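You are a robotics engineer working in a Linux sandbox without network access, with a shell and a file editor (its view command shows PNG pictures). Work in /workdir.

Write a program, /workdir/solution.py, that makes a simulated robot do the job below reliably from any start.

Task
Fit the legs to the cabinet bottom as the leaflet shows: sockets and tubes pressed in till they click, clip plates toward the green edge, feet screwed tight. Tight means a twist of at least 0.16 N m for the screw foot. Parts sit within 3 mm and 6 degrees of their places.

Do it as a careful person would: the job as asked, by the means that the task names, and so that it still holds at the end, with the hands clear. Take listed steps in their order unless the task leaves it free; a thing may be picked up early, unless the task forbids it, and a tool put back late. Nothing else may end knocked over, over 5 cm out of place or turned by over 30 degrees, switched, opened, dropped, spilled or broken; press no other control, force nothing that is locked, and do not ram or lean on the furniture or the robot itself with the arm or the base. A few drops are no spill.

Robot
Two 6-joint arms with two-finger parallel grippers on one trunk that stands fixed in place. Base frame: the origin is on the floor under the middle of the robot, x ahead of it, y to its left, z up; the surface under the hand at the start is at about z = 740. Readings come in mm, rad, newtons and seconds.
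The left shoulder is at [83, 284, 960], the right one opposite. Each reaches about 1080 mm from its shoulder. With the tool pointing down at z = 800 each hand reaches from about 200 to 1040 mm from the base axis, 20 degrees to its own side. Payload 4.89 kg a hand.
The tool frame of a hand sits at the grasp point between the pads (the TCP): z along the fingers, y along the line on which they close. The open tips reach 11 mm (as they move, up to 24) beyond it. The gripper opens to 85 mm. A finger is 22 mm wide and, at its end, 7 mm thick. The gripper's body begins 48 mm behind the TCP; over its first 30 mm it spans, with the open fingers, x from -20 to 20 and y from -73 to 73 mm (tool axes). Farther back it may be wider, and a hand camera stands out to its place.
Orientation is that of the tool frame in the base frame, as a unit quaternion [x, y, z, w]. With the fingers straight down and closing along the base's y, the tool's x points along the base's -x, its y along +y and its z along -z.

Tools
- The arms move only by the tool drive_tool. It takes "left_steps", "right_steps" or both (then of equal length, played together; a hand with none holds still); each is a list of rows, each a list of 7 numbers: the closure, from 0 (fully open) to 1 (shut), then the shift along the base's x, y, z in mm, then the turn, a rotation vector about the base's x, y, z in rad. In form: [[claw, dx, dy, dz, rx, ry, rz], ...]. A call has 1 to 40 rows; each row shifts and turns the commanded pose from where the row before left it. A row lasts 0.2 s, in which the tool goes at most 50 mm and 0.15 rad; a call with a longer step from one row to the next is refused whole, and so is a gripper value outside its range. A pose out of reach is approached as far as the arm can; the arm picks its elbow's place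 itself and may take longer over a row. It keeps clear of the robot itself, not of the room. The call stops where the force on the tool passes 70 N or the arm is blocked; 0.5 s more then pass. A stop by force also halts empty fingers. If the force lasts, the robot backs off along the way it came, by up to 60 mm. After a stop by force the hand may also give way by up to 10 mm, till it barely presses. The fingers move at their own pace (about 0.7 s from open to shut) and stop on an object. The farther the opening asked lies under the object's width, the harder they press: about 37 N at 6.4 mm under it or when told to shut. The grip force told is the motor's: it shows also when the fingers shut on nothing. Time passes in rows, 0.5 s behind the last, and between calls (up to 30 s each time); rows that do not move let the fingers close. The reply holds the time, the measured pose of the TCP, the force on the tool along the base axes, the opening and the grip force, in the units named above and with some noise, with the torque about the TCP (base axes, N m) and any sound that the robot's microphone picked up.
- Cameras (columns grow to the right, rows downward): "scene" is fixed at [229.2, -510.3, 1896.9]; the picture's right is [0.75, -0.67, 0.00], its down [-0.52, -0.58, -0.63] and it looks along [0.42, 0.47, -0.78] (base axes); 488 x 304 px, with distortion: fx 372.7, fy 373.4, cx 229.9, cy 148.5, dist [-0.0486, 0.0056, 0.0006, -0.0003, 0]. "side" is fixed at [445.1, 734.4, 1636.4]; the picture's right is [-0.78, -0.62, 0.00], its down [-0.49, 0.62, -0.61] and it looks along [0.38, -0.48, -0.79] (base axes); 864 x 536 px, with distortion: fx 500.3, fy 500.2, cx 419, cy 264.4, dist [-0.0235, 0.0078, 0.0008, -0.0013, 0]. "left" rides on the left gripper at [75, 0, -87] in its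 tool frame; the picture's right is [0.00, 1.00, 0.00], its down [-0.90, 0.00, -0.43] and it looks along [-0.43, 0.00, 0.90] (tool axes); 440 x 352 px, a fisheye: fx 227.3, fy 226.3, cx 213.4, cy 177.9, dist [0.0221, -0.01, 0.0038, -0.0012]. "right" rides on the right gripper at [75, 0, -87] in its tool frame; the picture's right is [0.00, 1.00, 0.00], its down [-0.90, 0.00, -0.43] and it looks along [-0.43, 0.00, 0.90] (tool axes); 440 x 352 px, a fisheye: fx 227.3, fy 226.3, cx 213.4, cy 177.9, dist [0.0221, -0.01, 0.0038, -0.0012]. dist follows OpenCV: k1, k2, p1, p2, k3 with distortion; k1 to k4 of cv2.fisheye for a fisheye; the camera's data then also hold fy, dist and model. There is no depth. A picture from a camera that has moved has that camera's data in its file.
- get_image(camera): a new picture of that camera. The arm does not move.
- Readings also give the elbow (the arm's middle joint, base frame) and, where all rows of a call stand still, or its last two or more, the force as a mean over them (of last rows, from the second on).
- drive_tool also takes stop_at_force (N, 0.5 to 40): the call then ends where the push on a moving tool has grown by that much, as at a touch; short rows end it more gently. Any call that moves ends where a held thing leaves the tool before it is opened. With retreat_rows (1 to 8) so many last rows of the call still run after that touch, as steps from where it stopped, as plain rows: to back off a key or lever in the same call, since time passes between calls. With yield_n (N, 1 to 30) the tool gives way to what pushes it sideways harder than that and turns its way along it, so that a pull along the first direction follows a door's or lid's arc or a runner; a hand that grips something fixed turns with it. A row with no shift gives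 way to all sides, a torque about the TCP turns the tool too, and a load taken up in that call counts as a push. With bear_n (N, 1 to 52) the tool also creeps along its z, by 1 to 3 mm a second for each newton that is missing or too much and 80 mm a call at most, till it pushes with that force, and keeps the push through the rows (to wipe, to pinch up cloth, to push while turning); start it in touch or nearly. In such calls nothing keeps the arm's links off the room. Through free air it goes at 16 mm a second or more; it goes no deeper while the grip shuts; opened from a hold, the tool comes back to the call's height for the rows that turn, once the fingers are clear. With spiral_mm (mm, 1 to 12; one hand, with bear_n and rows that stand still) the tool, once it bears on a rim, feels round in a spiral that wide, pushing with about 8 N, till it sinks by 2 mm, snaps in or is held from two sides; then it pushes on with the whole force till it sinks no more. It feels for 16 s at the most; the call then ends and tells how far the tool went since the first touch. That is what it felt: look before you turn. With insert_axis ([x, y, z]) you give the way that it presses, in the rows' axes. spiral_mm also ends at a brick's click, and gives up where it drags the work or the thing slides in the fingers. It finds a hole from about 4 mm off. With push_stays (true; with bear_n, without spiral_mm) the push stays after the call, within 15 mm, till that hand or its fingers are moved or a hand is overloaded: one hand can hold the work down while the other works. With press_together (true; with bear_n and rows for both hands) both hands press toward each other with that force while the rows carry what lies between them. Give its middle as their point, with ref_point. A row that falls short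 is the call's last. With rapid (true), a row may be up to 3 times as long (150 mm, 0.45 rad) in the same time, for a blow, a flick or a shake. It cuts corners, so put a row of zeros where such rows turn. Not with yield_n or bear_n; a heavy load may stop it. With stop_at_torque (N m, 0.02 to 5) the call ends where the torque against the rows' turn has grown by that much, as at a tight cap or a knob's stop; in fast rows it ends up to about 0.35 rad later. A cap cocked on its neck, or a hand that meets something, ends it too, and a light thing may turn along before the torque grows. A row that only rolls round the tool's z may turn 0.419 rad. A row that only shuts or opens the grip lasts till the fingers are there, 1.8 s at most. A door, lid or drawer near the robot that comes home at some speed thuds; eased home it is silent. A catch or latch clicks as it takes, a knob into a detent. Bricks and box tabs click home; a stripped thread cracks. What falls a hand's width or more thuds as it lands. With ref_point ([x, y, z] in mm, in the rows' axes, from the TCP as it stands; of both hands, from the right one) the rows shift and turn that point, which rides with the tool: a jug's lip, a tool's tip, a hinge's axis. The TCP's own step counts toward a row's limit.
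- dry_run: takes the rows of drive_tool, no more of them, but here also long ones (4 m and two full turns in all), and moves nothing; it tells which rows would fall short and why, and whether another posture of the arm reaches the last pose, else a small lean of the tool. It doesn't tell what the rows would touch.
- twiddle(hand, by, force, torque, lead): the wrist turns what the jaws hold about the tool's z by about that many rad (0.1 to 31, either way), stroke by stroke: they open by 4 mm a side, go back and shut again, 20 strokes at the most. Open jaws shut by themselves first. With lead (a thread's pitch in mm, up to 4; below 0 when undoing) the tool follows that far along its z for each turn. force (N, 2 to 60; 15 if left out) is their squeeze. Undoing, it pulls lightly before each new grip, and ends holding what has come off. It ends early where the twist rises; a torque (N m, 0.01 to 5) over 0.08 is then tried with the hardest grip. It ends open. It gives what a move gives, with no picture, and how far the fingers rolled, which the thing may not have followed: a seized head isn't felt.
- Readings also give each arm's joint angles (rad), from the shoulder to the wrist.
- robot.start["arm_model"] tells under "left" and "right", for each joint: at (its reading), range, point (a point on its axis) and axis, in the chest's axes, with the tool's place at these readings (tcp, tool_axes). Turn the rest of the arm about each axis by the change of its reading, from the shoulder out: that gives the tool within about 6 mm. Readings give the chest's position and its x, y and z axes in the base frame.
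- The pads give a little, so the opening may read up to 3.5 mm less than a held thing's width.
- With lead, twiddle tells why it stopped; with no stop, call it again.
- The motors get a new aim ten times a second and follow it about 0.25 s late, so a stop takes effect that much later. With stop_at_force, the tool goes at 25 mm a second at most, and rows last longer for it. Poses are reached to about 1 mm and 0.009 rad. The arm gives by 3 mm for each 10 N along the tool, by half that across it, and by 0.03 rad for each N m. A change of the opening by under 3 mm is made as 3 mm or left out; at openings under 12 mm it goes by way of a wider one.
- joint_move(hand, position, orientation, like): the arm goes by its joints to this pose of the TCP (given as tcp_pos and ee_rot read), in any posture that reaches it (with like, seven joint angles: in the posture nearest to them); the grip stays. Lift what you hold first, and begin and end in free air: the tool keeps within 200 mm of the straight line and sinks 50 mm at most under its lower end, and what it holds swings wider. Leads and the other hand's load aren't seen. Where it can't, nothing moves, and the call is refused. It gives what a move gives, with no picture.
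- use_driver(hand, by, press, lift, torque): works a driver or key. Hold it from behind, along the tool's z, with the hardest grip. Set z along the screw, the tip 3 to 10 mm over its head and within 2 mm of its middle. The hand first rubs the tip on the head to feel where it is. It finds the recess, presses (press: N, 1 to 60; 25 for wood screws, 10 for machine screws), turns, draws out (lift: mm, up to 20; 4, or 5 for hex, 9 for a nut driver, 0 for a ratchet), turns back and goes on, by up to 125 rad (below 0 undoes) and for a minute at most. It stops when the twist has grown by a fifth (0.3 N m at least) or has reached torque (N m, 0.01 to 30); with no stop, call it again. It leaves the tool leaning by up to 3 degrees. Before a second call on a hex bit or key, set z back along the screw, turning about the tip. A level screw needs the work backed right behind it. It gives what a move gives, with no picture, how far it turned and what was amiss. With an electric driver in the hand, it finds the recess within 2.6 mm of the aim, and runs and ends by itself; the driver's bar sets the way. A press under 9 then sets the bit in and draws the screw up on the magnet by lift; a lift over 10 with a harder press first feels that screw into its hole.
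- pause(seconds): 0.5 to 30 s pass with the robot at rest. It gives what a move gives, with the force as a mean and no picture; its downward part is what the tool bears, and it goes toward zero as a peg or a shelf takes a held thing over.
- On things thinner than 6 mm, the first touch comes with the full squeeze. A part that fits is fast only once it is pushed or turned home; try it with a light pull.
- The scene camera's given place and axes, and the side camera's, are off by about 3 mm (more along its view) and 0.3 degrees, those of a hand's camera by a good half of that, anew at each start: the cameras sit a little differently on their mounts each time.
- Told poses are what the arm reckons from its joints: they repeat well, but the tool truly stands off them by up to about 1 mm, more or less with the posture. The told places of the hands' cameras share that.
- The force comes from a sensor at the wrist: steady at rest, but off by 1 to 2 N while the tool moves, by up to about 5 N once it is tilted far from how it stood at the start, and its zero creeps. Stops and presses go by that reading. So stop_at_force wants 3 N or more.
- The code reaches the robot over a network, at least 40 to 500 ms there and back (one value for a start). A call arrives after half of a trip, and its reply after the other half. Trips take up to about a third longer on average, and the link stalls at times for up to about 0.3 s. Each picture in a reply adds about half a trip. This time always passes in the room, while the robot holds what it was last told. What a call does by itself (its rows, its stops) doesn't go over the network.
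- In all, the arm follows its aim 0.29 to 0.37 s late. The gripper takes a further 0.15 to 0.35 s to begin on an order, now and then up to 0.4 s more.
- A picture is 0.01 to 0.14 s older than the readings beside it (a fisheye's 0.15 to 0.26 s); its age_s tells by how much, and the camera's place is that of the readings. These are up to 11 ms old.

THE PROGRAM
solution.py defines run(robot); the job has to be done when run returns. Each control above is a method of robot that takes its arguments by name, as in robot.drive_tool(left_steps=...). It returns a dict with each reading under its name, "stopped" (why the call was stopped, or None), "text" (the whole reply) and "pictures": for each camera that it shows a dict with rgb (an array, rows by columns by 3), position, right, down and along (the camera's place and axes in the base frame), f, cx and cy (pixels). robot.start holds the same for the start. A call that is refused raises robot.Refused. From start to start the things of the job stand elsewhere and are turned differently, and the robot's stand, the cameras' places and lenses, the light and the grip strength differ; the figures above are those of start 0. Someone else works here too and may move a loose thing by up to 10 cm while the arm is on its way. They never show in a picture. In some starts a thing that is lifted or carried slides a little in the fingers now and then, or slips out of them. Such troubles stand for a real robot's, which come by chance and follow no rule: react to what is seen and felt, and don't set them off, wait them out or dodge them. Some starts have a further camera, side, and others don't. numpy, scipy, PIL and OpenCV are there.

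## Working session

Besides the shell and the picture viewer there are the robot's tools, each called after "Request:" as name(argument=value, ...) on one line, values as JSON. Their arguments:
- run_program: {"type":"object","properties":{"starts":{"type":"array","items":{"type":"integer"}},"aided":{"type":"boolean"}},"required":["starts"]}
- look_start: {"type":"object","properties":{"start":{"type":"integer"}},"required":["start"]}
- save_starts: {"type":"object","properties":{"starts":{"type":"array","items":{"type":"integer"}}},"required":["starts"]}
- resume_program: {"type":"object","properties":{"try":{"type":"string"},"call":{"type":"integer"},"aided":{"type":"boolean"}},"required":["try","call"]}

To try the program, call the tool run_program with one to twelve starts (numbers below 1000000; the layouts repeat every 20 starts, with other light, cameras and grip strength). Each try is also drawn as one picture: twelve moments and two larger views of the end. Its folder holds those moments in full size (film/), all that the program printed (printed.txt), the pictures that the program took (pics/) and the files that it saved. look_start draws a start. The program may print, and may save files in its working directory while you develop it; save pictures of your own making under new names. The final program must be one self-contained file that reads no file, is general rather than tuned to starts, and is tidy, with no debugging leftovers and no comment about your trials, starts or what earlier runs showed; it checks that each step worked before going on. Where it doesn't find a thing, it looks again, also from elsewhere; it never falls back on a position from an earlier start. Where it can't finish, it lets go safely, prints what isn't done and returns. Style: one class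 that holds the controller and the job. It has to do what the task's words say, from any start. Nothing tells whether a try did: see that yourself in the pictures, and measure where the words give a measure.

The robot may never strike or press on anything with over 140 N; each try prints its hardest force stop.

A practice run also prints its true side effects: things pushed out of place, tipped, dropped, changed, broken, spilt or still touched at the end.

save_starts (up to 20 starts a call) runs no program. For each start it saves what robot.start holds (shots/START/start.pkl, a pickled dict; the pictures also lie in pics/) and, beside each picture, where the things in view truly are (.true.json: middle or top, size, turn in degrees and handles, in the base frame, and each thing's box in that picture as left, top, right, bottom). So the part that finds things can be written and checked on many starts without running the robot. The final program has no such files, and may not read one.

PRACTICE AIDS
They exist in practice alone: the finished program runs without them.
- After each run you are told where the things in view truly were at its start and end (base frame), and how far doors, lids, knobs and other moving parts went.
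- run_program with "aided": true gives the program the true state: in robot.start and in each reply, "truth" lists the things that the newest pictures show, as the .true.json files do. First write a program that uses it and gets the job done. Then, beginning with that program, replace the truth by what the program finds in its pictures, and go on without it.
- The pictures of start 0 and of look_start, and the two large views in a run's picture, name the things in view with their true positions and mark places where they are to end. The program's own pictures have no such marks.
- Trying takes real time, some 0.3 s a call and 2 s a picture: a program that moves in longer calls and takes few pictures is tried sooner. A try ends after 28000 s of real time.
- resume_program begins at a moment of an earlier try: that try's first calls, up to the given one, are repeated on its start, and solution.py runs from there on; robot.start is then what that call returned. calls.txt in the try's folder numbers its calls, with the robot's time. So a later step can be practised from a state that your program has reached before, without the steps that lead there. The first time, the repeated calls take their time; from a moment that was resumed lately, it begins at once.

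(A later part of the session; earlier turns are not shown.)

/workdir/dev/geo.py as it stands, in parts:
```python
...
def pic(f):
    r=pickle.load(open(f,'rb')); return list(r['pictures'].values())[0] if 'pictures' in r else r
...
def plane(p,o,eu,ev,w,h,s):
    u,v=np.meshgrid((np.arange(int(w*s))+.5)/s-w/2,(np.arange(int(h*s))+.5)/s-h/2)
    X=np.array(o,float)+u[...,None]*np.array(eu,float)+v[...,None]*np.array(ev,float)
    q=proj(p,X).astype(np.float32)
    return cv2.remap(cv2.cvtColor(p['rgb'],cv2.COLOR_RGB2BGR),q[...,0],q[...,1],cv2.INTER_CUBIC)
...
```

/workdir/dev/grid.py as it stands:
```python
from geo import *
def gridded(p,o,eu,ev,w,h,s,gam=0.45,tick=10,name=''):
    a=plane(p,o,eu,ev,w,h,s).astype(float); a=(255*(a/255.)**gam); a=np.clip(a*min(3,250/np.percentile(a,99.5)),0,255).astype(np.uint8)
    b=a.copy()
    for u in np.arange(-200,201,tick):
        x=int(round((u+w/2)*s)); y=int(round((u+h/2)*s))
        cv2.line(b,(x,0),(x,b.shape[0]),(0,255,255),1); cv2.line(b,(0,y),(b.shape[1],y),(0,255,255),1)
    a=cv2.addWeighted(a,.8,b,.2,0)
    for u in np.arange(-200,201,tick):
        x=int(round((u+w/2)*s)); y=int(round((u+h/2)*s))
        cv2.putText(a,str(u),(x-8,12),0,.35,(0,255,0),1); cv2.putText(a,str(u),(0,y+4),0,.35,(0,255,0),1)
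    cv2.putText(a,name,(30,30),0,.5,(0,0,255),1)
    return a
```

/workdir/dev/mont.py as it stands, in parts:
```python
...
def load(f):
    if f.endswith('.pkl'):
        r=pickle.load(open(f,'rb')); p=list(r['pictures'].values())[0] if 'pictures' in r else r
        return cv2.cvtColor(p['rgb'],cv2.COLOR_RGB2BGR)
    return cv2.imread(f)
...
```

View /tmp/m.png

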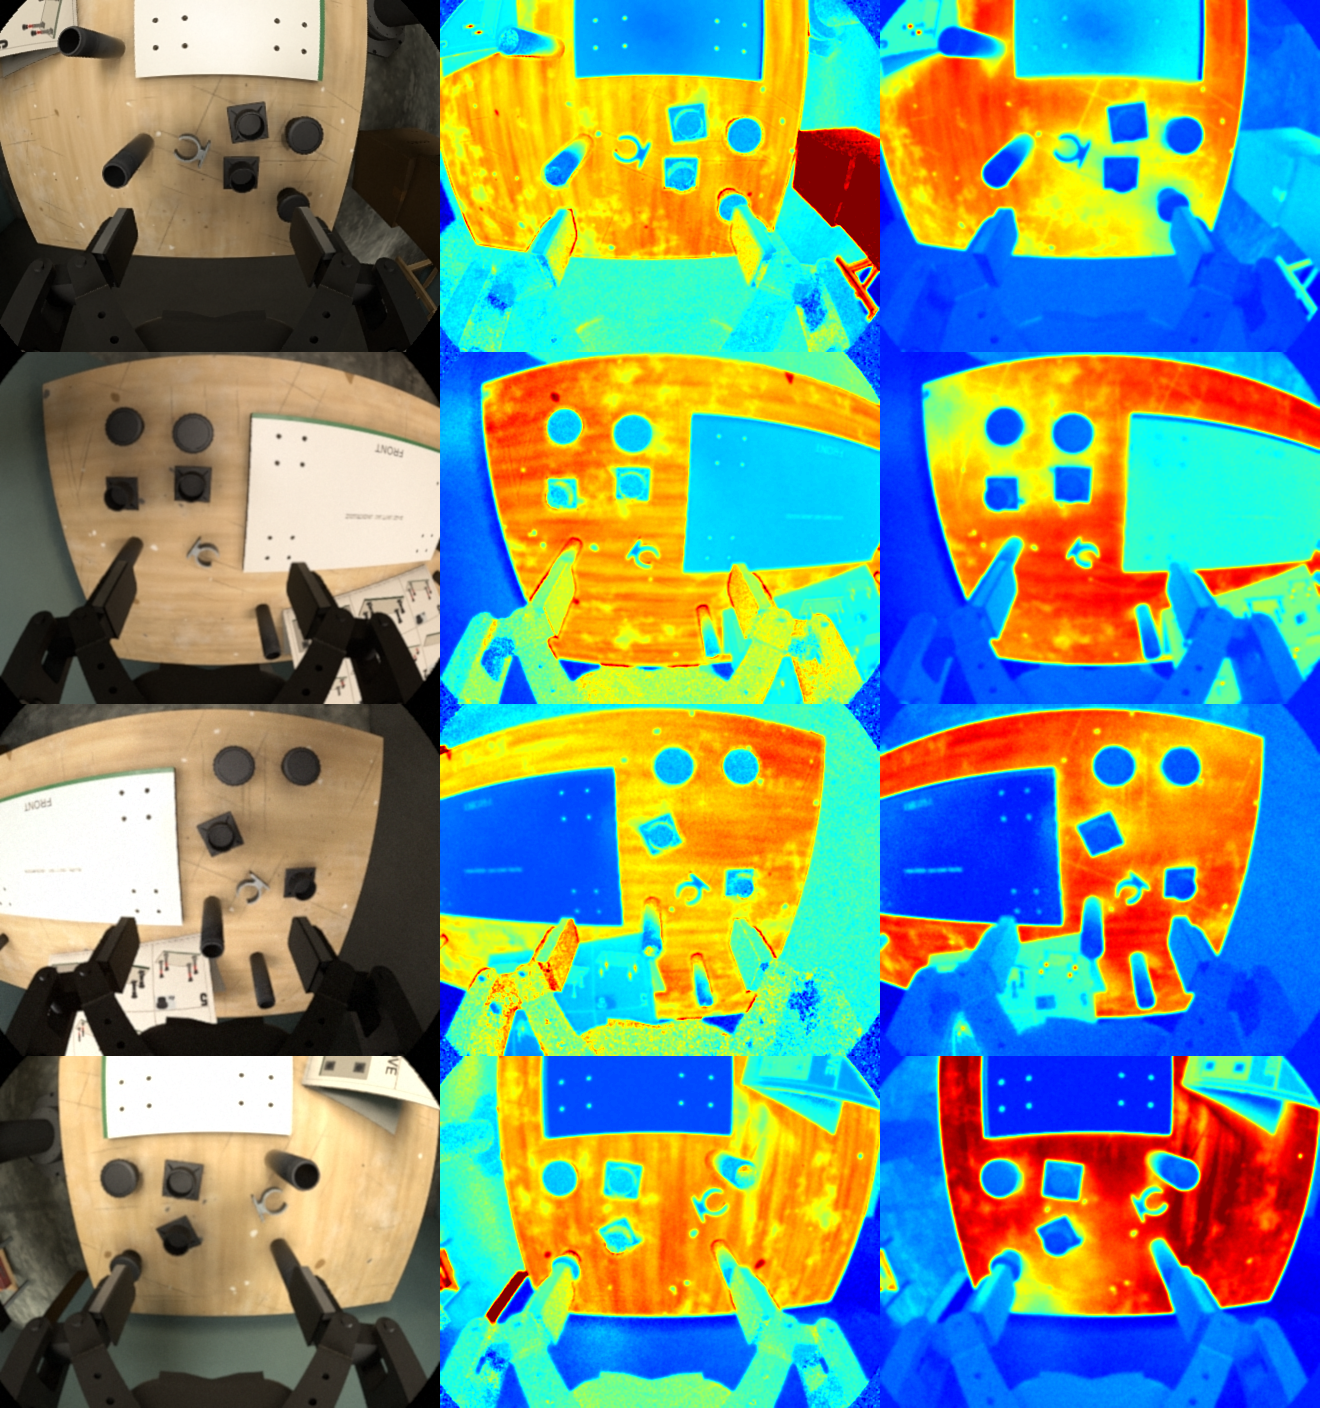

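```bash
cd /workdir; cat > /tmp/a.py <<'E'
import sys; sys.path.insert(0,'dev')
from grid import *
from scipy.spatial.transform import Rotation as Rot
import json
# finger pictures: rectify on inner pad plane (y=+42.5) and on the camera-side face (x=+11)
p=pickle.load(open('shots/9/start.pkl','rb')); R=Rot.from_quat(p['left_ee_rot']).as_matrix(); t=np.array(p['left_tcp_pos']); q=p['pictures']['left']
a=gridded(q,t+R@[0,-42.55,-10],R@[1,0,0],R@[0,0,-1],60,70,9,gam=.5,name='inner pad x right, -z down, centre z=-10')
b=gridded(q,t+R@[11,-50,-10],R@[0,1,0],R@[0,0,-1],50,70,9,gam=.5,name='face x=11, centre y=-50')
r=pickle.load(open('runs/006_start0/clip_pre.pkl','rb')); q=pic('runs/006_start0/clip_pre.pkl')
c=[t for t in r['truth'] if 'clip' in t['name']]; print(c, q['position'])
r=pickle.load(open('runs/002_start0/clip0.pkl','rb')); q=pic('runs/002_start0/clip0.pkl'); print(q['position'])
c=gridded(q,[968,532,758],[0,1,0],[1,0,0],70,70,9,gam=.8,name='clip top')
cv2.imwrite('/tmp/m.png',np.hstack([a,b,c]))
E
python3 /tmp/a.py; ls runs/003_start0/*.pkl runs/006_start0/*.pkl | xargs -n1 basename | tr '\n' ' '
```

```text
[{'name': 'kickboard clip', 'centre': [968.0, 532.0, 749.0], 'size': [44.0, 47.0, 18.0], 'yaw': -88.0, 'tilt': 0, 'foot_top_z': [740.0, 758.0]}, {'name': 'kickboard clip', 'centre': [864.0, -144.0, 749.0], 'size': [44.0, 47.0, 18.0], 'yaw': -79.0, 'tilt': 0, 'foot_top_z': [740.0, 758.0]}] [834.1 527.5 853.1]
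[887.9 497.6 996. ]
foot0.pkl foot1.pkl foot_own.pkl leaf0.pkl leaf1.pkl leaf2.pkl leaf3.pkl leaf4.pkl sock0.pkl sock1.pkl sock_own.pkl tube0.pkl tube1.pkl tube_own.pkl clip_done.pkl clip_g.pkl clip_hi.pkl clip_in.pkl clip_lo.pkl clip_pre.pkl foot_hi.pkl foot_lo.pkl hand0.pkl hand1.pkl hand2.pkl 
```

View /tmp/m.png

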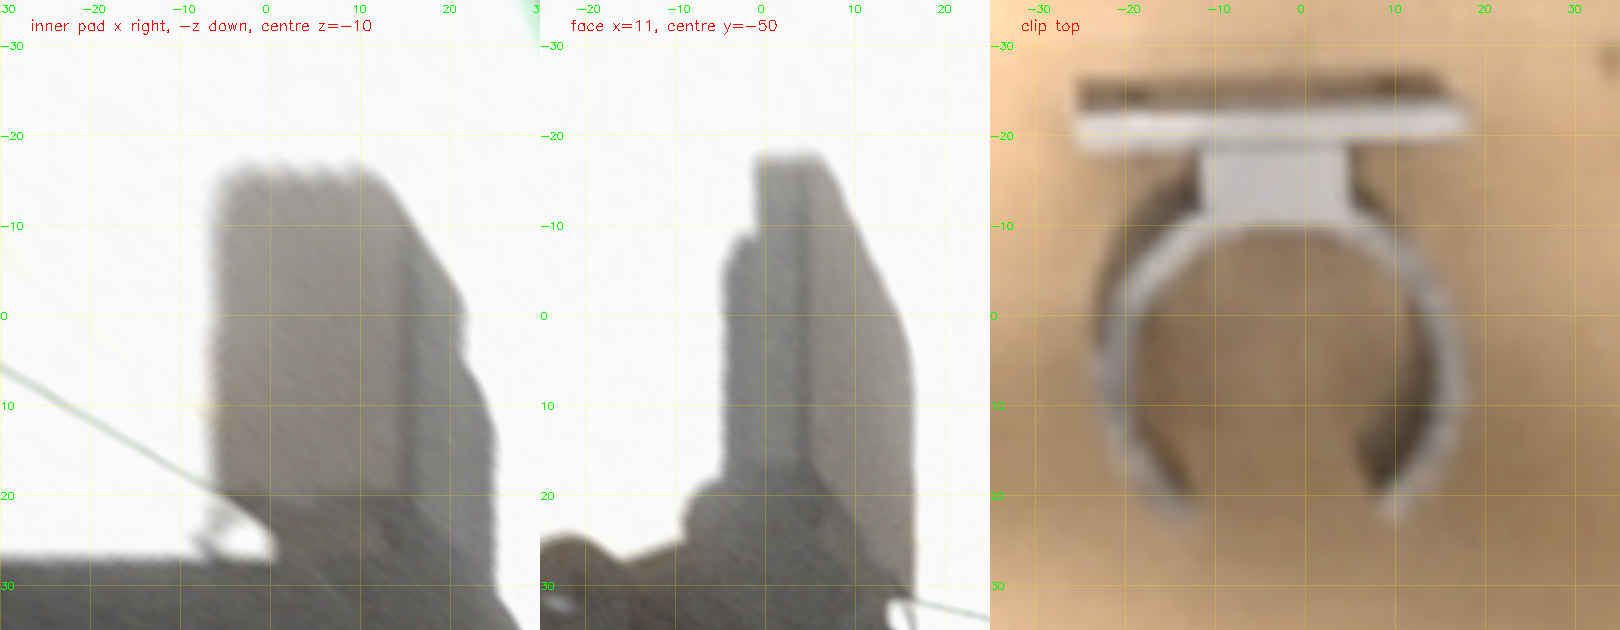

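```bash
mkdir -p /workdir/src; cd /workdir; cat > src/00_head.py <<'E'
"""Fits four legs to a cabinet bottom: sockets, tubes, kickboard clips, feet.

Lengths are in mm, angles in rad, forces in N. A hand pose is [x, y, z, yaw, pitch]: the jaws close along a level
line, yaw turns the hand about the vertical and pitch leans the fingers forward. A part's frame has its origin
under it on its axis, with z along that axis.
"""
from types import SimpleNamespace

import cv2
import numpy as np
from scipy.spatial.transform import Rotation

UP = np.array([0.0, 0.0, 1.0])
DEG = np.pi / 180
HANDS = ("left", "right")
TABLE_GUESS = 740.0
FULL_OPENING = 85.0

# The cabinet bottom in its own frame: origin in the middle of its top face, green edge toward -x.
PANEL_HALF = np.array([133.0, 250.0])
PANEL_THICKNESS = 18.0
GREEN_WIDTH = 6.0
LEG_SPOTS = [(83.0, 190.0), (-81.0, 190.0), (83.0, -190.0), (-81.0, -190.0)]
PEG_PATTERN = np.array([[20.0, 20.0], [-20.0, 20.0], [-20.0, -20.0], [20.0, -20.0]])

# Shapes are unions of rounded boxes: x, y, yaw, half length, half width, corner radius, bottom, top.
SHAPES = {
    "socket": [(0, 0, 0, 28, 28, 0, 10, 15), (0, 0, 0, 0, 0, 20.5, 15, 40)]
    + [(x, y, 0, 0, 0, 3.3, 0, 10) for x, y in PEG_PATTERN],
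    "tube": [(0, 0, 0, 0, 0, 16, 0, 88), (0, 0, 0, 0, 0, 17, 88, 124)],
    "clip": [(-28, 0, 0, 2, 22, 0, 0, 18), (-22, 0, 0, 5, 9, 0, 0, 18)]
    + [(18.5 * np.cos(a), 18.5 * np.sin(a), a, 1.5, 5.3, 0, 0, 18) for a in np.arange(60, 301, 30) * DEG],
    "foot": [(0, 0, 0, 0, 0, 28, 26, 40), (0, 0, 0, 0, 0, 20, 0, 26)],
}


class LegFitter:
    """Controller and job in one: it sees with the hand cameras, plans with a model of the cell and feels its way."""

E
cat > src/10_geom.py <<'E'
    # ------------------------------------------------------------------ geometry

    @staticmethod
    def about_z(angle):
        c, s = np.cos(angle), np.sin(angle)
        return np.array([[c, -s, 0.0], [s, c, 0.0], [0.0, 0.0, 1.0]])

    @staticmethod
    def wrap(angle, period=2 * np.pi):
        return (angle + period / 2) % period - period / 2

    @staticmethod
    def tool_axes(pose):
        """Rotation matrices of hand poses; their columns are the tool's x, y and z."""
        cy, sy, cp, sp = np.cos(pose[..., 3]), np.sin(pose[..., 3]), np.cos(pose[..., 4]), np.sin(pose[..., 4])
        rows = [[-cp * cy, -sy, sp * cy], [-cp * sy, cy, sp * sy], [-sp, 0 * sp, -cp]]
        return np.stack([np.stack(row, -1) for row in rows], -2)

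    @staticmethod
    def tip_reach(opening):
        """How far the fingertips stand beyond the TCP."""
        return np.sqrt(57.0 ** 2 - (opening / 2 - 6.5) ** 2) - 33.3

    @staticmethod
    def make(kind, pos, rot, shape=None):
        shape = np.array(SHAPES[kind] if shape is None else shape, float)
        return SimpleNamespace(kind=kind, pos=np.array(pos, float), rot=np.array(rot, float), shape=shape)

    def corners(self, box, sides=32):
        """Vertices of one rounded box of a shape."""
        x, y, yaw, half_x, half_y, radius, bottom, top = box
        count = sides if radius else 4
        angle = (np.arange(count) + 0.5) * 2 * np.pi / count
        ring = np.stack([np.cos(angle), np.sin(angle), 0 * angle], 1)
        ring = (np.sign(ring) * [half_x, half_y, 0] + radius * ring) @ self.about_z(yaw).T + [x, y, 0]
        return np.vstack([ring + bottom * UP, ring + top * UP])

    @staticmethod
    def distance(thing, points):
        """Signed distance from points to a thing."""
        local = (points - thing.pos) @ thing.rot
        nearest = np.inf
        for x, y, yaw, half_x, half_y, radius, bottom, top in thing.shape:
            dx, dy = local[..., 0] - x, local[..., 1] - y
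            u = np.abs(dx * np.cos(yaw) + dy * np.sin(yaw)) - half_x
            v = np.abs(dy * np.cos(yaw) - dx * np.sin(yaw)) - half_y
            side = np.hypot(np.maximum(u, 0), np.maximum(v, 0)) + np.minimum(np.maximum(u, v), 0) - radius
            end = np.abs(local[..., 2] - (bottom + top) / 2) - (top - bottom) / 2
            gap = np.hypot(np.maximum(side, 0), np.maximum(end, 0)) + np.minimum(np.maximum(side, end), 0)
            nearest = np.minimum(nearest, gap)
        return nearest

    @staticmethod
    def middle(thing):
        return thing.pos + thing.rot[:, 2] * (thing.shape[:, 6].min() + thing.shape[:, 7].max()) / 2

    def pad_shape(self, opening):
        gap, tip = opening / 2, self.tip_reach(opening)
        return [box for side in (-1, 1) for box in ((0, side * (gap + 3.25), 0, 11, 3.25, 0, tip - 37, tip),
                                                    (0, side * (gap + 7.5), 0, 11, 2.5, 0, tip - 40, tip - 9))]

    def hand_shape(self, opening):
        """The hand in its tool frame: pads, finger links, palm, body and the two boxes on the body."""
        gap, tip = opening / 2, self.tip_reach(opening)
        outer = 54 + 0.22 * opening
        links = [box for side in (-1, 1) for box in (
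            (0, side * (gap + 8), 0, 14, 9, 0, tip - 52, tip - 36),
            (0, side * (gap + outer) / 2, 0, 14, (outer - gap) / 2, 0, -92, tip - 52),
            (0, side * (gap + 14) / 2, 0, 20, gap / 2 + 4, 0, -70, tip - 48 - gap / 5))]
        body = [(0, 0, 0, 20, 30, 0, -95, -48), (0, 0, 0, 0, 0, 38, -150, -85), (-46, 0, 0, 11, 20, 0, -120, -83),
                (62, 0, 0, 35, 15, 0, -117, -83)]
        return self.pad_shape(opening) + links + body

E
cat > src/20_see.py <<'E'
    # ------------------------------------------------------------------ pictures

    @staticmethod
    def camera_axes(picture):
        u, _, v = np.linalg.svd(np.array([picture["right"], picture["down"], picture["along"]], float).T)
        return u @ v

    def make_view(self, hand, picture):
        """Wraps a hand camera's picture with its calibrated place and the maps that the searches use."""
        arm = self.arms[hand]
        tool = self.camera_axes(picture) @ arm.told_mount.rot.T
        tcp = np.asarray(picture["position"], float) - tool @ arm.told_mount.pos
        view = SimpleNamespace(picture=picture, tool=tool, tcp=tcp, origin=tcp + tool @ arm.mount.pos,
                               axes=tool @ arm.mount.rot)
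        rgb = cv2.GaussianBlur(np.asarray(picture["rgb"], np.float32), (0, 0), 0.7)
        rows, columns = np.indices(rgb.shape[:2])
        view.lit = np.hypot(columns - picture["cx"], rows - picture["cy"]) < 1.03 * picture["f"]
        body = self.hand_shape(arm.opening)[:-3]
        view.seen = view.lit & ~self.paint(view, self.make("hand", tcp, tool, body), 4)
        red, green, blue = np.moveaxis(rgb, 2, 0)
        woody = view.seen & (red > 1.25 * blue) & (red > green) & (red > 0.55 * np.percentile(red[view.seen], 95))
        if woody.sum() > 3000:
            arm.wood = np.median(rgb[woody], axis=0)
        red, green, blue = np.moveaxis(rgb / arm.wood.astype(np.float32), 2, 0)
        view.light = (red + green) / 2
        view.warm = (1.45 * red - blue) / 0.45
        view.green = (green > 1.3 * red) & (green > 0.93 * blue) & (green > 0.3)
        view.white = (blue > 1.15) & (blue > 1.22 * red) & ~view.green
        bare = np.maximum((view.warm - 0.25) / 0.35, (view.light - 0.95) / 0.15)
        view.solid = np.clip(1 - bare, 0, 1)
        return view

    @staticmethod
    def project(view, points):
        lens, local = view.picture, (points - view.origin) @ view.axes
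        radius = np.maximum(np.hypot(local[..., 0], local[..., 1]), 1e-9)
        angle = np.arctan2(radius, local[..., 2])
        bent = angle * np.polyval([*lens["dist"][3::-1], 1], np.minimum(angle, 1.3) ** 2)
        return local[..., :2] * (bent / radius)[..., None] * [lens["f"], lens["fy"]] + [lens["cx"], lens["cy"]]

    @staticmethod
    def on_level(view, pixels, height):
        """Where the rays through these pixels meet a level plane."""
        lens = view.picture
        flat = (pixels - [lens["cx"], lens["cy"]]) / [lens["f"], lens["fy"]]
        bent = angle = np.maximum(np.linalg.norm(flat, axis=-1, keepdims=True), 1e-9)
        for _ in range(6):
            angle = bent / np.polyval([*lens["dist"][3::-1], 1], angle ** 2)
        rays = np.concatenate([flat * np.sin(angle) / bent, np.cos(angle)], -1) @ view.axes.T
        return view.origin + rays * (height - view.origin[2]) / np.minimum(rays[..., 2:], -1e-3)

    @staticmethod
    def sample(image, pixels):
        grid = pixels.reshape(len(pixels), -1, 2).astype(np.float32)
        values = cv2.remap(np.asarray(image, np.float32), grid[..., 0], grid[..., 1], cv2.INTER_LINEAR)
        return values.reshape(pixels.shape[:-1])

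    def paint(self, view, thing, margin):
        """The pixels that a thing covers, widened by a margin."""
        mask = np.zeros(view.lit.shape, np.uint8)
        for box in thing.shape:
            corners = self.corners(box, 16)
            bottom, top = np.split(corners, 2)
            points = np.vstack([corners, (bottom + top) / 2]) @ thing.rot.T + thing.pos
            cv2.fillConvexPoly(mask, cv2.convexHull(self.project(view, points).round().astype(np.int32)), 1)
        return cv2.dilate(mask, cv2.getStructuringElement(cv2.MORPH_ELLIPSE, (2 * margin + 1,) * 2)) > 0

    def outline(self, view, thing):
        """Points on a thing's silhouette, about 3 pixels apart, with their pixels and outward normals."""
        eye = (view.origin - thing.pos) @ thing.rot
        ahead = (self.middle(thing) - view.origin) @ thing.rot
        ahead /= np.linalg.norm(ahead)
        across = np.cross(view.axes[:, 1] @ thing.rot, ahead)
        across /= np.linalg.norm(across)
        basis = np.stack([across, np.cross(ahead, across), ahead], 1)

        def flatten(points):
            local = (points - eye) @ basis
            return view.picture["f"] * local[:, :2] / np.maximum(local[:, 2:], 1.0)

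        points, tangents, owners, hulls = [], [], [], []
        for number, box in enumerate(thing.shape):
            corners = self.corners(box)
            ring = corners[cv2.convexHull(flatten(corners).astype(np.float32), returnPoints=False)[:, 0]]
            flat = flatten(ring)
            edges, steps = np.roll(flat, -1, 0) - flat, np.roll(ring, -1, 0) - ring
            lengths = np.maximum(np.linalg.norm(edges, axis=1), 1e-6)
            normals = np.stack([edges[:, 1], -edges[:, 0]], 1) / lengths[:, None]
            hulls.append((normals, (normals * flat).sum(1)))
            ends = np.cumsum(lengths)
            marks = np.arange(1.5, ends[-1], max(3.0, ends[-1] / 400))
            edge = np.searchsorted(ends, marks)
            points.append(ring[edge] + steps[edge] * (1 - (ends[edge] - marks) / lengths[edge])[:, None])
            tangents.append(steps[edge] / lengths[edge, None])
            owners.append(np.full(len(edge), number))
        points, tangents, owners = np.vstack(points), np.vstack(tangents), np.concatenate(owners)
        flat, keep = flatten(points), np.ones(len(points), bool)
        for number, (normals, offsets) in enumerate(hulls):
            keep &= (owners == number) | ((flat @ normals.T - offsets).max(1) > np.where(owners < number, -0.3, 0.3))
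        points, tangents = points[keep] @ thing.rot.T + thing.pos, tangents[keep] @ thing.rot.T
        pixels = self.project(view, points)
        along = self.project(view, points + 0.1 * tangents) - pixels
        return points, pixels, np.stack([along[:, 1], -along[:, 0]], 1) / np.linalg.norm(along, axis=1)[:, None]

    def find_edges(self, image, pixels, normals, reach):
        """For each outline point the way along its normal to the best step from dark to light, and its size."""
        steps = np.arange(-reach - 1.5, reach + 1.6, 0.5)
        profiles = self.sample(image, pixels[:, None] + steps[:, None] * normals[:, None])
        rise, where = profiles[:, 4:] - profiles[:, :-4], steps[2:-2]
        peaks = (rise[:, 1:-1] >= rise[:, :-2]) & (rise[:, 1:-1] > rise[:, 2:])
        best = (rise[:, 1:-1] * peaks * np.exp(-0.5 * (where[1:-1] / reach) ** 2)).argmax(1)
        row = np.arange(len(best))
        before, peak, after = rise[row, best], rise[row, best + 1], rise[row, best + 2]
        shift = 0.25 * (after - before) / np.maximum(2 * peak - before - after, 1e-6)
        return where[best + 1] + np.clip(shift, -0.5, 0.5), peak * peaks[row, best]

    def fit(self, thing, views, freedom, pivot=None, reaches=(6, 4, 3, 2, 2)):
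        """Moves a thing till its silhouette lies on the edges in the views; returns the share that does.

        Each row of freedom is a way that it may move (shift, turn), as large as that move is likely to be."""
        freedom = np.asarray(freedom, float)
        total, share = np.zeros(len(freedom) + 1), 0.0
        for reach in reaches:
            centre = self.middle(thing) if pivot is None else pivot
            slopes, misses, sizes = [], [], []
            for view in views:
                points, pixels, normals = self.outline(view, thing)
                seen = self.sample(view.seen, pixels) > 0.99
                if seen.sum() < 8:
                    continue
                points, pixels, normals = points[seen], pixels[seen], normals[seen]
                image = view.light + view.warm if thing.kind == "clip" else view.light
                miss, size = self.find_edges(image, pixels, normals, reach)
                moves = freedom[:, None, :3] + np.cross(freedom[:, None, 3:], points - centre)
                slope = ((self.project(view, points + 0.01 * moves) - pixels) * normals).sum(2).T / 0.01
                slopes.append(np.column_stack([slope, np.full(len(slope), EDGE_BIAS)]))
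                misses.append(miss - total[-1] * EDGE_BIAS)
                sizes.append(size)
            if not slopes:
                return 0.0
            slope, miss, size = np.vstack(slopes), np.concatenate(misses), np.concatenate(sizes)
            trust, step = np.clip((size - 0.03) / 0.1, 0, 1), np.zeros(len(total))
            for width in (reach, reach / 2, reach / 4):
                weight = trust / (1 + ((miss - slope @ step) / width) ** 2) ** 2
                step = np.linalg.solve(slope.T * weight @ slope + np.eye(len(total)), slope.T * weight @ miss - total)
            total += step
            move = step[:-1] @ freedom
            turn = Rotation.from_rotvec(move[3:]).as_matrix()
            thing.pos, thing.rot = centre + turn @ (thing.pos - centre) + move[:3], turn @ thing.rot
            share = float(np.mean(trust * np.exp(-((miss - slope @ step) / 0.9) ** 2)))
            thing.bias = total[-1] * EDGE_BIAS
        return share

    def calibrate(self, hand, view):
        """Finds how the camera sits on the hand from where its picture shows the open fingertips."""
        arm = self.arms[hand]
        pads = self.make("pads", view.tcp, view.tool, self.pad_shape(arm.opening))
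        behind = self.make("hand", view.tcp, view.tool, self.hand_shape(arm.opening)[4:-3])
        view.seen = view.lit & ~self.paint(view, behind, 14)
        share = self.fit(pads, [view], np.diag([2, 2, 2, 0.003, 0.003, 0.003]), view.origin, (12, 8, 5, 3, 2, 2))
        if share > 0.5:
            arm.mount = SimpleNamespace(pos=(view.origin - pads.pos) @ pads.rot, rot=pads.rot.T @ view.axes)
        self.dbg = pads
        return share

E
cat > dev/off.py <<'E'
import sys,pickle,glob,json,time
import numpy as np, cv2
from types import SimpleNamespace
from scipy.spatial.transform import Rotation
def build(extra=''):
    src=''.join(open(f).read() for f in sorted(glob.glob('/workdir/src/*.py')))
    ns={}; exec(compile(src,'sol','exec'),ns); open('/tmp/sol.py','w').write(src); return ns
def pic(f):
    r=pickle.load(open(f,'rb')); return list(r['pictures'].values())[0]
def draw(J,v,things,sc=2,col=(0,255,0)):
    im=cv2.resize(v.picture['rgb'][...,::-1].copy(),None,fx=sc,fy=sc,interpolation=cv2.INTER_CUBIC)
    im=(255*(im/255.)**.75).astype(np.uint8)
    for t in things:
        _,px,_=J.outline(v,t)
        for u in px:
            if np.all(np.abs(u)<2000): cv2.circle(im,tuple(((u+.5)*sc-.5).round().astype(int).tolist()),0 if sc<2 else 1,col,-1)
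    return im
def tile(ims,cols):
    ims=list(ims)
    while len(ims)%cols: ims.append(np.zeros_like(ims[0]))
    return np.vstack([np.hstack(ims[i:i+cols]) for i in range(0,len(ims),cols)])
E
cat > /tmp/a.py <<'E'
import sys; sys.path.insert(0,'dev')
from off import *
ns=build(); ns['EDGE_BIAS']=.4; L=ns['LegFitter']
ims=[]
for s in (1,2,3,6,8,9,12,13,15,16,19):
    st=pickle.load(open(f'shots/{s}/start.pkl','rb')); J=L.__new__(L); J.arms={}
    for h in ('left','right'):
        R=Rotation.from_quat(st[h+'_ee_rot']).as_matrix(); p=st['pictures'][h]
        m=SimpleNamespace(pos=(p['position']-np.array(st[h+'_tcp_pos']))@R,rot=R.T@J.camera_axes(p))
        out=[]
        for i in (0,1,4):
            J.arms[h]=SimpleNamespace(told_mount=m,mount=m,opening=st[h+'_width'],wood=np.array([200,170,130.]))
            v=J.make_view(h,pic(f'runs/009_start{s}/{h}{i}.pkl')); 
            if s==1 and h=='left' and i==0: a=draw(J,v,[]); a[cv2.resize(v.seen.astype(np.uint8),None,fx=2,fy=2)==0]//=2; a[cv2.resize(v.seen.astype(np.uint8),None,fx=2,fy=2)==0]+=np.uint8([80,0,0]); ims.append(a)
            sh=J.calibrate(h,v); mm=J.arms[h].mount
            out.append(f"{sh:.2f} {np.round(mm.pos,1)} r{np.round(Rotation.from_matrix(mm.rot@m.rot.T).as_rotvec(degrees=True),2)} b{J.dbg.bias:.2f}")
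            if s==1 and h=='left' and i==0: v.seen=v.seen; a=draw(J,v,[J.dbg]); a[cv2.resize(v.seen.astype(np.uint8),None,fx=2,fy=2)==0]//=2; ims.append(a)
        print(s,h[0],np.round(m.pos,1),'|',' | '.join(out[:2]))
cv2.imwrite('/tmp/m.png',tile(ims,2))
E
python3 /tmp/a.py
```

```text
1 l [ 74.1  -0.3 -87. ] | 0.57 [ 76.   -0.9 -85.9] r[ 0.02  0.03 -0.01] b-0.23 | 0.64 [ 75.9  -1.  -86. ] r[ 0.01  0.03 -0.  ] b-0.22
1 r [ 75.6  -0.2 -88.4] | 0.57 [ 73.8  -1.5 -88.2] r[ 0.02 -0.02  0.03] b-0.29 | 0.61 [ 73.8  -1.5 -87.8] r[ 0.   -0.01  0.04] b-0.28
2 l [ 74.4  -0.7 -87. ] | 0.55 [ 74.6  -0.1 -85.3] r[ 0.    0.02 -0.03] b-0.19 | 0.55 [ 74.6  -0.1 -85.3] r[ 0.    0.02 -0.02] b-0.17
2 r [ 75.2   0.1 -88.2] | 0.56 [ 73.5   1.4 -83.7] r[-0.01  0.03 -0.03] b-0.31 | 0.61 [ 73.4   1.4 -84.1] r[ 0.    0.02 -0.04] b-0.26
3 l [ 75.6  -0.8 -86.7] | 0.62 [ 75.5  -1.1 -85.8] r[ 0.03  0.01 -0.03] b-0.19 | 0.66 [ 75.2  -1.1 -86.3] r[-0.01  0.    0.01] b-0.42
3 r [ 75.2   0.7 -88.7] | 0.57 [ 76.7   1.5 -86. ] r[ 0.01  0.04 -0.03] b-0.16 | 0.62 [ 76.7   1.5 -86. ] r[ 0.    0.04 -0.03] b-0.22
6 l [ 75.6  -0.7 -87.1] | 0.64 [ 75.4   0.2 -87.7] r[-0.    0.   -0.03] b-0.17 | 0.64 [ 75.3   0.2 -88.6] r[-0.03 -0.02  0.01] b-0.21
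6 r [ 75.    0.1 -88.3] | 0.62 [ 75.4  -0.  -86.7] r[-0.01  0.02  0.01] b-0.19 | 0.65 [ 75.4  -0.  -86.7] r[-0.01  0.02  0.01] b-0.16
8 l [ 75.7  -0.5 -87. ] | 0.61 [ 76.1  -0.2 -86. ] r[ 0.01  0.02 -0.02] b-0.35 | 0.64 [ 75.9  -0.2 -86.8] r[ 0.    0.01 -0.01] b-0.35
8 r [ 75.    0.4 -88.1] | 0.47 [ 75.    0.4 -88.1] r[0. 0. 0.] b-0.19 | 0.57 [ 76.9  -2.1 -88. ] r[0.03 0.02 0.03] b-0.16
9 l [ 75.2   0.6 -87.2] | 0.62 [ 73.3   1.5 -85.5] r[-0.05 -0.    0.03] b-0.54 | 0.64 [ 73.3   1.5 -85.5] r[-0.05 -0.01  0.02] b-0.45
9 r [ 74.7  -0.5 -87.9] | 0.66 [ 74.4  -1.7 -89.5] r[ 0.03 -0.02  0.01] b-0.30 | 0.62 [ 74.3  -1.7 -89.5] r[ 0.02 -0.03  0.01] b-0.30
12 l [ 75.1  -0.8 -86.7] | 0.59 [ 74.2  -1.8 -86.3] r[ 0.05 -0.   -0.02] b-0.15 | 0.67 [ 74.1  -1.8 -86.3] r[ 0.04 -0.01 -0.01] b-0.19
12 r [ 75.2   0.5 -88.1] | 0.63 [ 74.1   1.3 -86.7] r[-0.01 -0.   -0.02] b-0.29 | 0.60 [ 74.1   1.3 -86.9] r[-0.01  0.   -0.02] b-0.33
13 l [ 74.9   0.9 -87.3] | 0.63 [ 76.9  -0.4 -87.5] r[0.01 0.03 0.02] b-0.28 | 0.62 [ 77.   -0.4 -87.6] r[0.01 0.03 0.03] b-0.32
13 r [ 75.1  -0.3 -88.2] | 0.66 [ 75.1  -1.  -88. ] r[0.   0.   0.02] b-0.18 | 0.54 [ 75.2  -1.1 -87. ] r[0.01 0.01 0.01] b-0.15
15 l [ 74.8   0.5 -87. ] | 0.56 [ 75.2   0.4 -86.5] r[-0.01  0.01  0.01] b-0.23 | 0.69 [ 75.    0.4 -86.8] r[-0.01  0.01  0.01] b-0.20
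15 r [ 75.1  -0.2 -88.3] | 0.60 [ 77.1  -0.2 -88.1] r[-0.01  0.03  0.  ] b-0.27 | 0.62 [ 77.1  -0.2 -88. ] r[-0.    0.03  0.  ] b-0.27
16 l [ 75.5  -0.4 -87. ] | 0.53 [ 74.8   0.7 -85. ] r[-0.01  0.01 -0.02] b-0.13 | 0.68 [ 74.5   0.6 -86.7] r[-0.02 -0.01 -0.01] b-0.37
16 r [ 74.7   0.1 -88.4] | 0.53 [ 72.3   1.  -83.6] r[-0.02  0.02 -0.01] b-0.58 | 0.44 [ 74.7   0.1 -88.4] r[0. 0. 0.] b0.22
19 l [ 74.6   0.4 -87. ] | 0.66 [ 72.2   0.3 -85.7] r[ 0.   -0.02  0.  ] b-0.30 | 0.67 [ 72.1   0.2 -85.6] r[-0.01 -0.02  0.01] b-0.23
19 r [ 75.4  -0.2 -87.8] | 0.63 [ 75.5   1.  -86.4] r[-0.03  0.02 -0.  ] b-0.16 | 0.65 [ 75.6   1.  -86.4] r[-0.03  0.02 -0.  ] b-0.15
```

View /tmp/m.png

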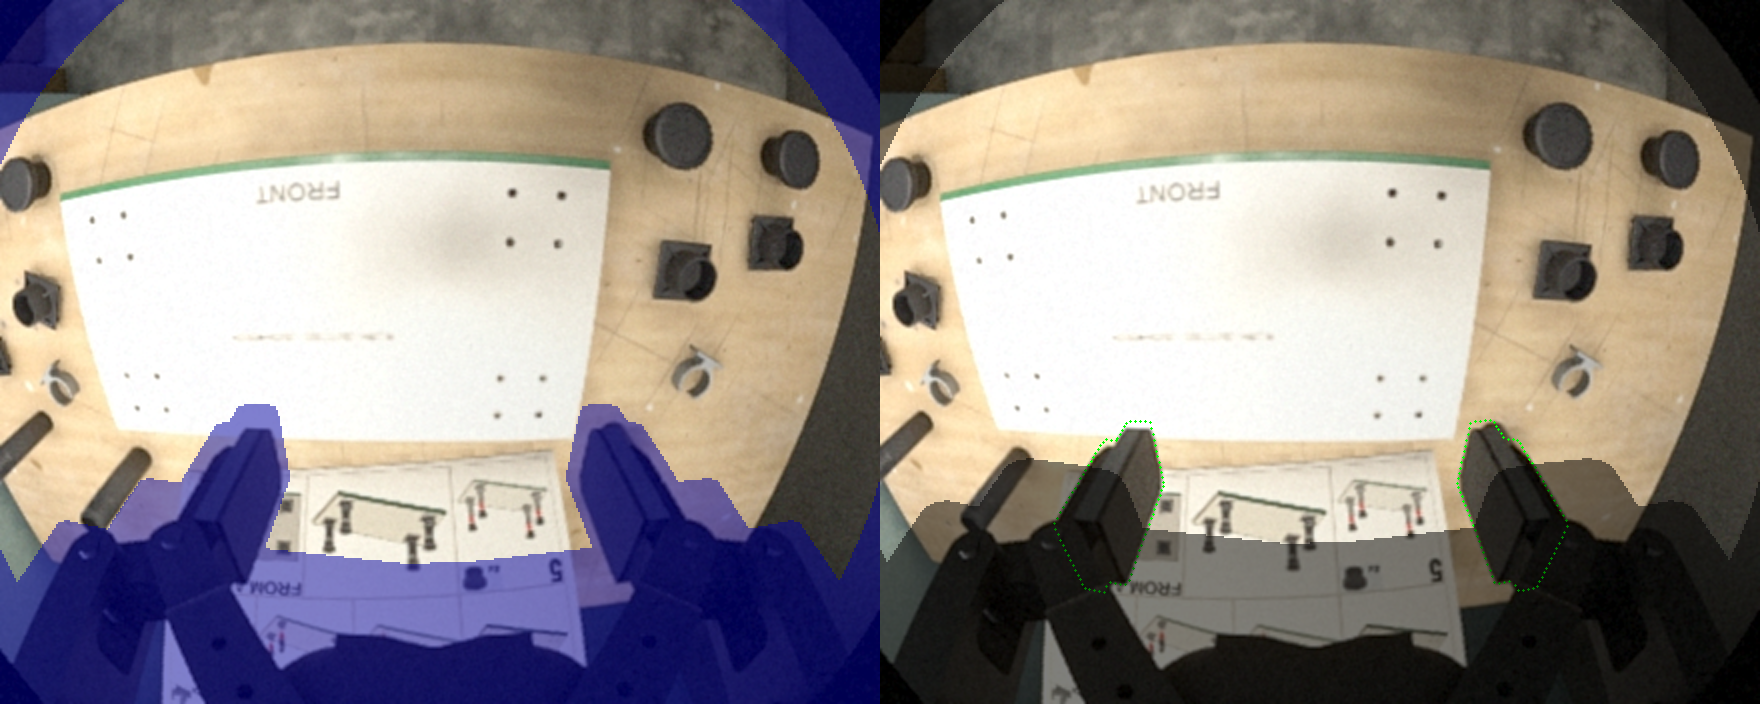

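```bash
cd /workdir; cat > src/30_panel.py <<'E'
    # ------------------------------------------------------------------ the panel

    def hole_marks(self, view):
        """Pixel centres of the small dark dots on white ground."""
        ground = cv2.morphologyEx(view.light, cv2.MORPH_CLOSE, cv2.getStructuringElement(cv2.MORPH_ELLIPSE, (19, 19)))
        depth = 1 - view.light / np.maximum(ground, 0.05)
        count, labels, stats, _ = cv2.connectedComponentsWithStats(((depth > 0.17) & view.seen).astype(np.uint8))
        marks = []
        for label in range(1, count):
            left, top, width, height, area = stats[label]
            if min(left, top) < 3 or max(width, height) > 24 or area < max(5, 0.55 * width * height):
                continue
            window = np.s_[top - 3:top + height + 3, left - 3:left + width + 3]
            own = labels[window] == label
            if not view.seen[window].all() or np.any(labels[window][~own]) or depth[window].max() < 0.28:
                continue
            weight = np.clip(depth[window] / depth[window].max() - 0.3, 0, 0.4) * own
            rows, columns = np.indices(weight.shape)
            marks.append([np.average(columns, weights=weight) + left - 3, np.average(rows, weights=weight) + top - 3])
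        return np.reshape(marks, (-1, 2))

E
cat > /tmp/b.py <<'E'
import sys; sys.path.insert(0,'dev')
from off import *
from scipy.optimize import least_squares
ns=build(); ns['EDGE_BIAS']=.4; L=ns['LegFitter']
H=np.array([[x+a,y+b,758.] for x in (713,877) for y in (365,-15) for a,b in ns['PEG_PATTERN']])
res={}
for s in (1,2,3,6,8,9,12,13,15,16,19):
    J=L.__new__(L); J.arms={}
    for h in ('left','right'):
        ms=[]
        for i in range(5):
            r=pickle.load(open(f'runs/009_start{s}/{h}{i}.pkl','rb')); st=r['state']; p=r['pictures'][h]
            R=Rotation.from_quat(st[h+'_ee_rot']).as_matrix()
            ms.append(np.r_[(p['position']-np.array(st[h+'_tcp_pos']))@R,Rotation.from_matrix(R.T@J.camera_axes(p)).as_rotvec(degrees=True)])
        ms=np.array(ms)
        m=SimpleNamespace(pos=ms[:,:3].mean(0),rot=Rotation.from_rotvec(ms[:,3:].mean(0),degrees=True).as_matrix())
        J.arms[h]=SimpleNamespace(told_mount=m,mount=m,opening=85.1,wood=np.array([200,170,130.]))
        obs=[]
        for i in range(5):
            v=J.make_view(h,pic(f'runs/009_start{s}/{h}{i}.pkl')); mk=J.hole_marks(v); P=J.on_level(v,mk,758)
            d=np.linalg.norm(P[:,None]-H,axis=2); k=d.min(1)<8
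            obs.append((v,mk[k],H[d.argmin(1)[k]]))
        def f(x):
            o=[]
            for v,mk,P in obs:
                v.origin=v.tcp+v.tool@(m.pos+x[:3]); v.axes=v.tool@Rotation.from_rotvec(x[3:6]).as_matrix()@m.rot
                o.append((J.project(v,P+x[6:9])-mk).ravel()/.3)
            return np.r_[np.concatenate(o),x[:3]/2,x[3:6]/.003,x[6:9]/.6]
        r=least_squares(f,np.zeros(9),loss='soft_l1')
        res[s,h]=(m,r.x)
        print(s,h[0],np.round(m.pos,1),'sd',np.round(ms.std(0)[[0,2,3]],2),'n',[len(o[1]) for o in obs],'mount',np.round(m.pos+r.x[:3],1),np.round(np.degrees(r.x[3:6]),2),'panel',np.round(r.x[6:],1),'rms px',np.round(np.sqrt(np.mean(r.fun[:-9]**2))*.3,2))
pickle.dump(res,open('/tmp/cal.pkl','wb'))
E
python3 /tmp/b.py
```

```text
1 l [ 74.4  -0.1 -87. ] sd [0.57 0.12 0.06] n [13, 7, 8, 5, 6] mount [ 75.4  -0.9 -87.4] [-0.04 -0.02 -0.05] panel [ 0.8  0.4 -0.1] rms px 0.12
1 r [ 75.2  -0.1 -88.2] sd [0.23 0.1  0.12] n [8, 7, 8, 5, 6] mount [ 74.1  -1.  -90.5] [ 0.25 -0.16 -0.18] panel [-1.4  0.6  0. ] rms px 0.12
2 l [ 74.7  -0.5 -87. ] sd [0.64 0.22 0.05] n [13, 8, 8, 5, 6] mount [ 74.1  -0.1 -88. ] [0.01 0.18 0.  ] panel [ 0.6 -1.  -0.1] rms px 0.12
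2 r [ 75.3   0.2 -88.1] sd [0.39 0.18 0.06] n [12, 10, 8, 4, 6] mount [ 73.7   2.2 -84.8] [ 0.1  -0.04 -0.09] panel [-0.8  0.2  0.3] rms px 0.17
3 l [ 75.5  -0.5 -86.9] sd [0.56 0.17 0.06] n [5, 7, 8, 5, 6] mount [ 75.6  -1.2 -87.2] [0.04 0.05 0.08] panel [-0.3 -1.2  0.2] rms px 0.11
3 r [ 75.1   0.2 -88.2] sd [0.36 0.05 0.05] n [13, 10, 8, 5, 6] mount [ 76.7   2.3 -86.5] [ 0.09  0.02 -0.04] panel [-0.2  0.3  0.1] rms px 0.14
6 l [ 75.4  -0.5 -86.9] sd [0.6  0.07 0.02] n [14, 7, 8, 5, 6] mount [ 75.8  -0.1 -89.9] [-0.13 -0.03 -0.01] panel [-0.5 -0.5 -0. ] rms px 0.12
6 r [ 74.9   0.2 -88.1] sd [0.3  0.23 0.05] n [15, 11, 8, 5, 6] mount [ 75.3   0.8 -86.6] [-0.11 -0.17 -0.15] panel [-0.4  1.   0.3] rms px 0.14
8 l [ 75.5  -0.5 -87. ] sd [0.5  0.08 0.1 ] n [8, 7, 8, 5, 6] mount [ 76.1  -0.2 -88.2] [-0.11  0.09 -0.06] panel [ 0.1  0.1 -0.1] rms px 0.12
8 r [ 74.9   0.2 -87.9] sd [0.33 0.1  0.08] n [7, 7, 8, 5, 6] mount [ 76.2  -0.8 -89.8] [0.03 0.02 0.02] panel [0.4 1.  0. ] rms px 0.14
9 l [ 75.2   0.4 -87.1] sd [0.52 0.12 0.04] n [4, 7, 8, 5, 6] mount [ 73.3   2.2 -86.4] [-0.15 -0.02  0.09] panel [0.3 0.9 0.1] rms px 0.1
9 r [ 75.   -0.3 -87.8] sd [0.26 0.09 0.06] n [11, 8, 8, 5, 5] mount [ 74.1  -0.6 -89.7] [0.27 0.02 0.12] panel [-0.1  0.1 -0. ] rms px 0.1
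12 l [ 75.2  -0.5 -86.9] sd [0.56 0.11 0.03] n [16, 9, 8, 5, 5] mount [ 74.4  -1.5 -87.2] [ 0.16 -0.17 -0.07] panel [-0.6 -0.7 -0.2] rms px 0.12
12 r [ 75.1   0.3 -88. ] sd [0.18 0.04 0.04] n [9, 7, 8, 5, 6] mount [ 74.1   2.3 -87.3] [ 0.09 -0.01 -0.06] panel [0.1 0.8 0.2] rms px 0.14
13 l [ 74.9   0.6 -87. ] sd [0.63 0.19 0.03] n [7, 7, 8, 5, 6] mount [ 76.9   0.6 -91.6] [-0.2   0.09  0.19] panel [ 0.2  0.7 -0.1] rms px 0.14
13 r [ 74.9  -0.3 -88. ] sd [0.25 0.18 0.03] n [13, 8, 8, 5, 6] mount [ 75.3  -0.5 -88.8] [ 0.05 -0.07  0.05] panel [ 0.1 -0.8  0. ] rms px 0.15
15 l [ 75.    0.3 -87.1] sd [0.51 0.15 0.06] n [12, 7, 8, 5, 5] mount [ 75.2   2.  -87.7] [ 0.16 -0.17  0.14] panel [-1.3  1.3 -0.2] rms px 0.14
15 r [ 74.9  -0.3 -87.9] sd [0.29 0.22 0.08] n [4, 7, 8, 5, 4] mount [ 77.3   0.4 -90.7] [-0.01 -0.05 -0.03] panel [-1.   0.1  0. ] rms px 0.11
16 l [ 75.4  -0.3 -87. ] sd [0.43 0.17 0.03] n [5, 7, 8, 5, 6] mount [ 74.7   0.8 -87.3] [ 0.   -0.02 -0.07] panel [-0.7 -0.6  0.2] rms px 0.12
16 r [ 74.8   0.4 -88. ] sd [0.32 0.18 0.05] n [4, 5, 8, 5, 3] mount [ 72.2   1.8 -84.4] [-0.03 -0.05 -0.12] panel [0.6 0.2 0. ] rms px 0.1
19 l [ 74.8   0.3 -86.9] sd [0.43 0.15 0.04] n [16, 9, 8, 5, 6] mount [ 71.6   0.8 -86.5] [-0.06 -0.08  0.05] panel [0.7 0.3 0.4] rms px 0.11
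19 r [ 75.2  -0.1 -87.8] sd [0.13 0.11 0.07] n [16, 11, 8, 5, 6] mount [ 75.    2.1 -87.3] [ 0.13 -0.03  0.16] panel [0.6 0.6 0.1] rms px 0.13
```

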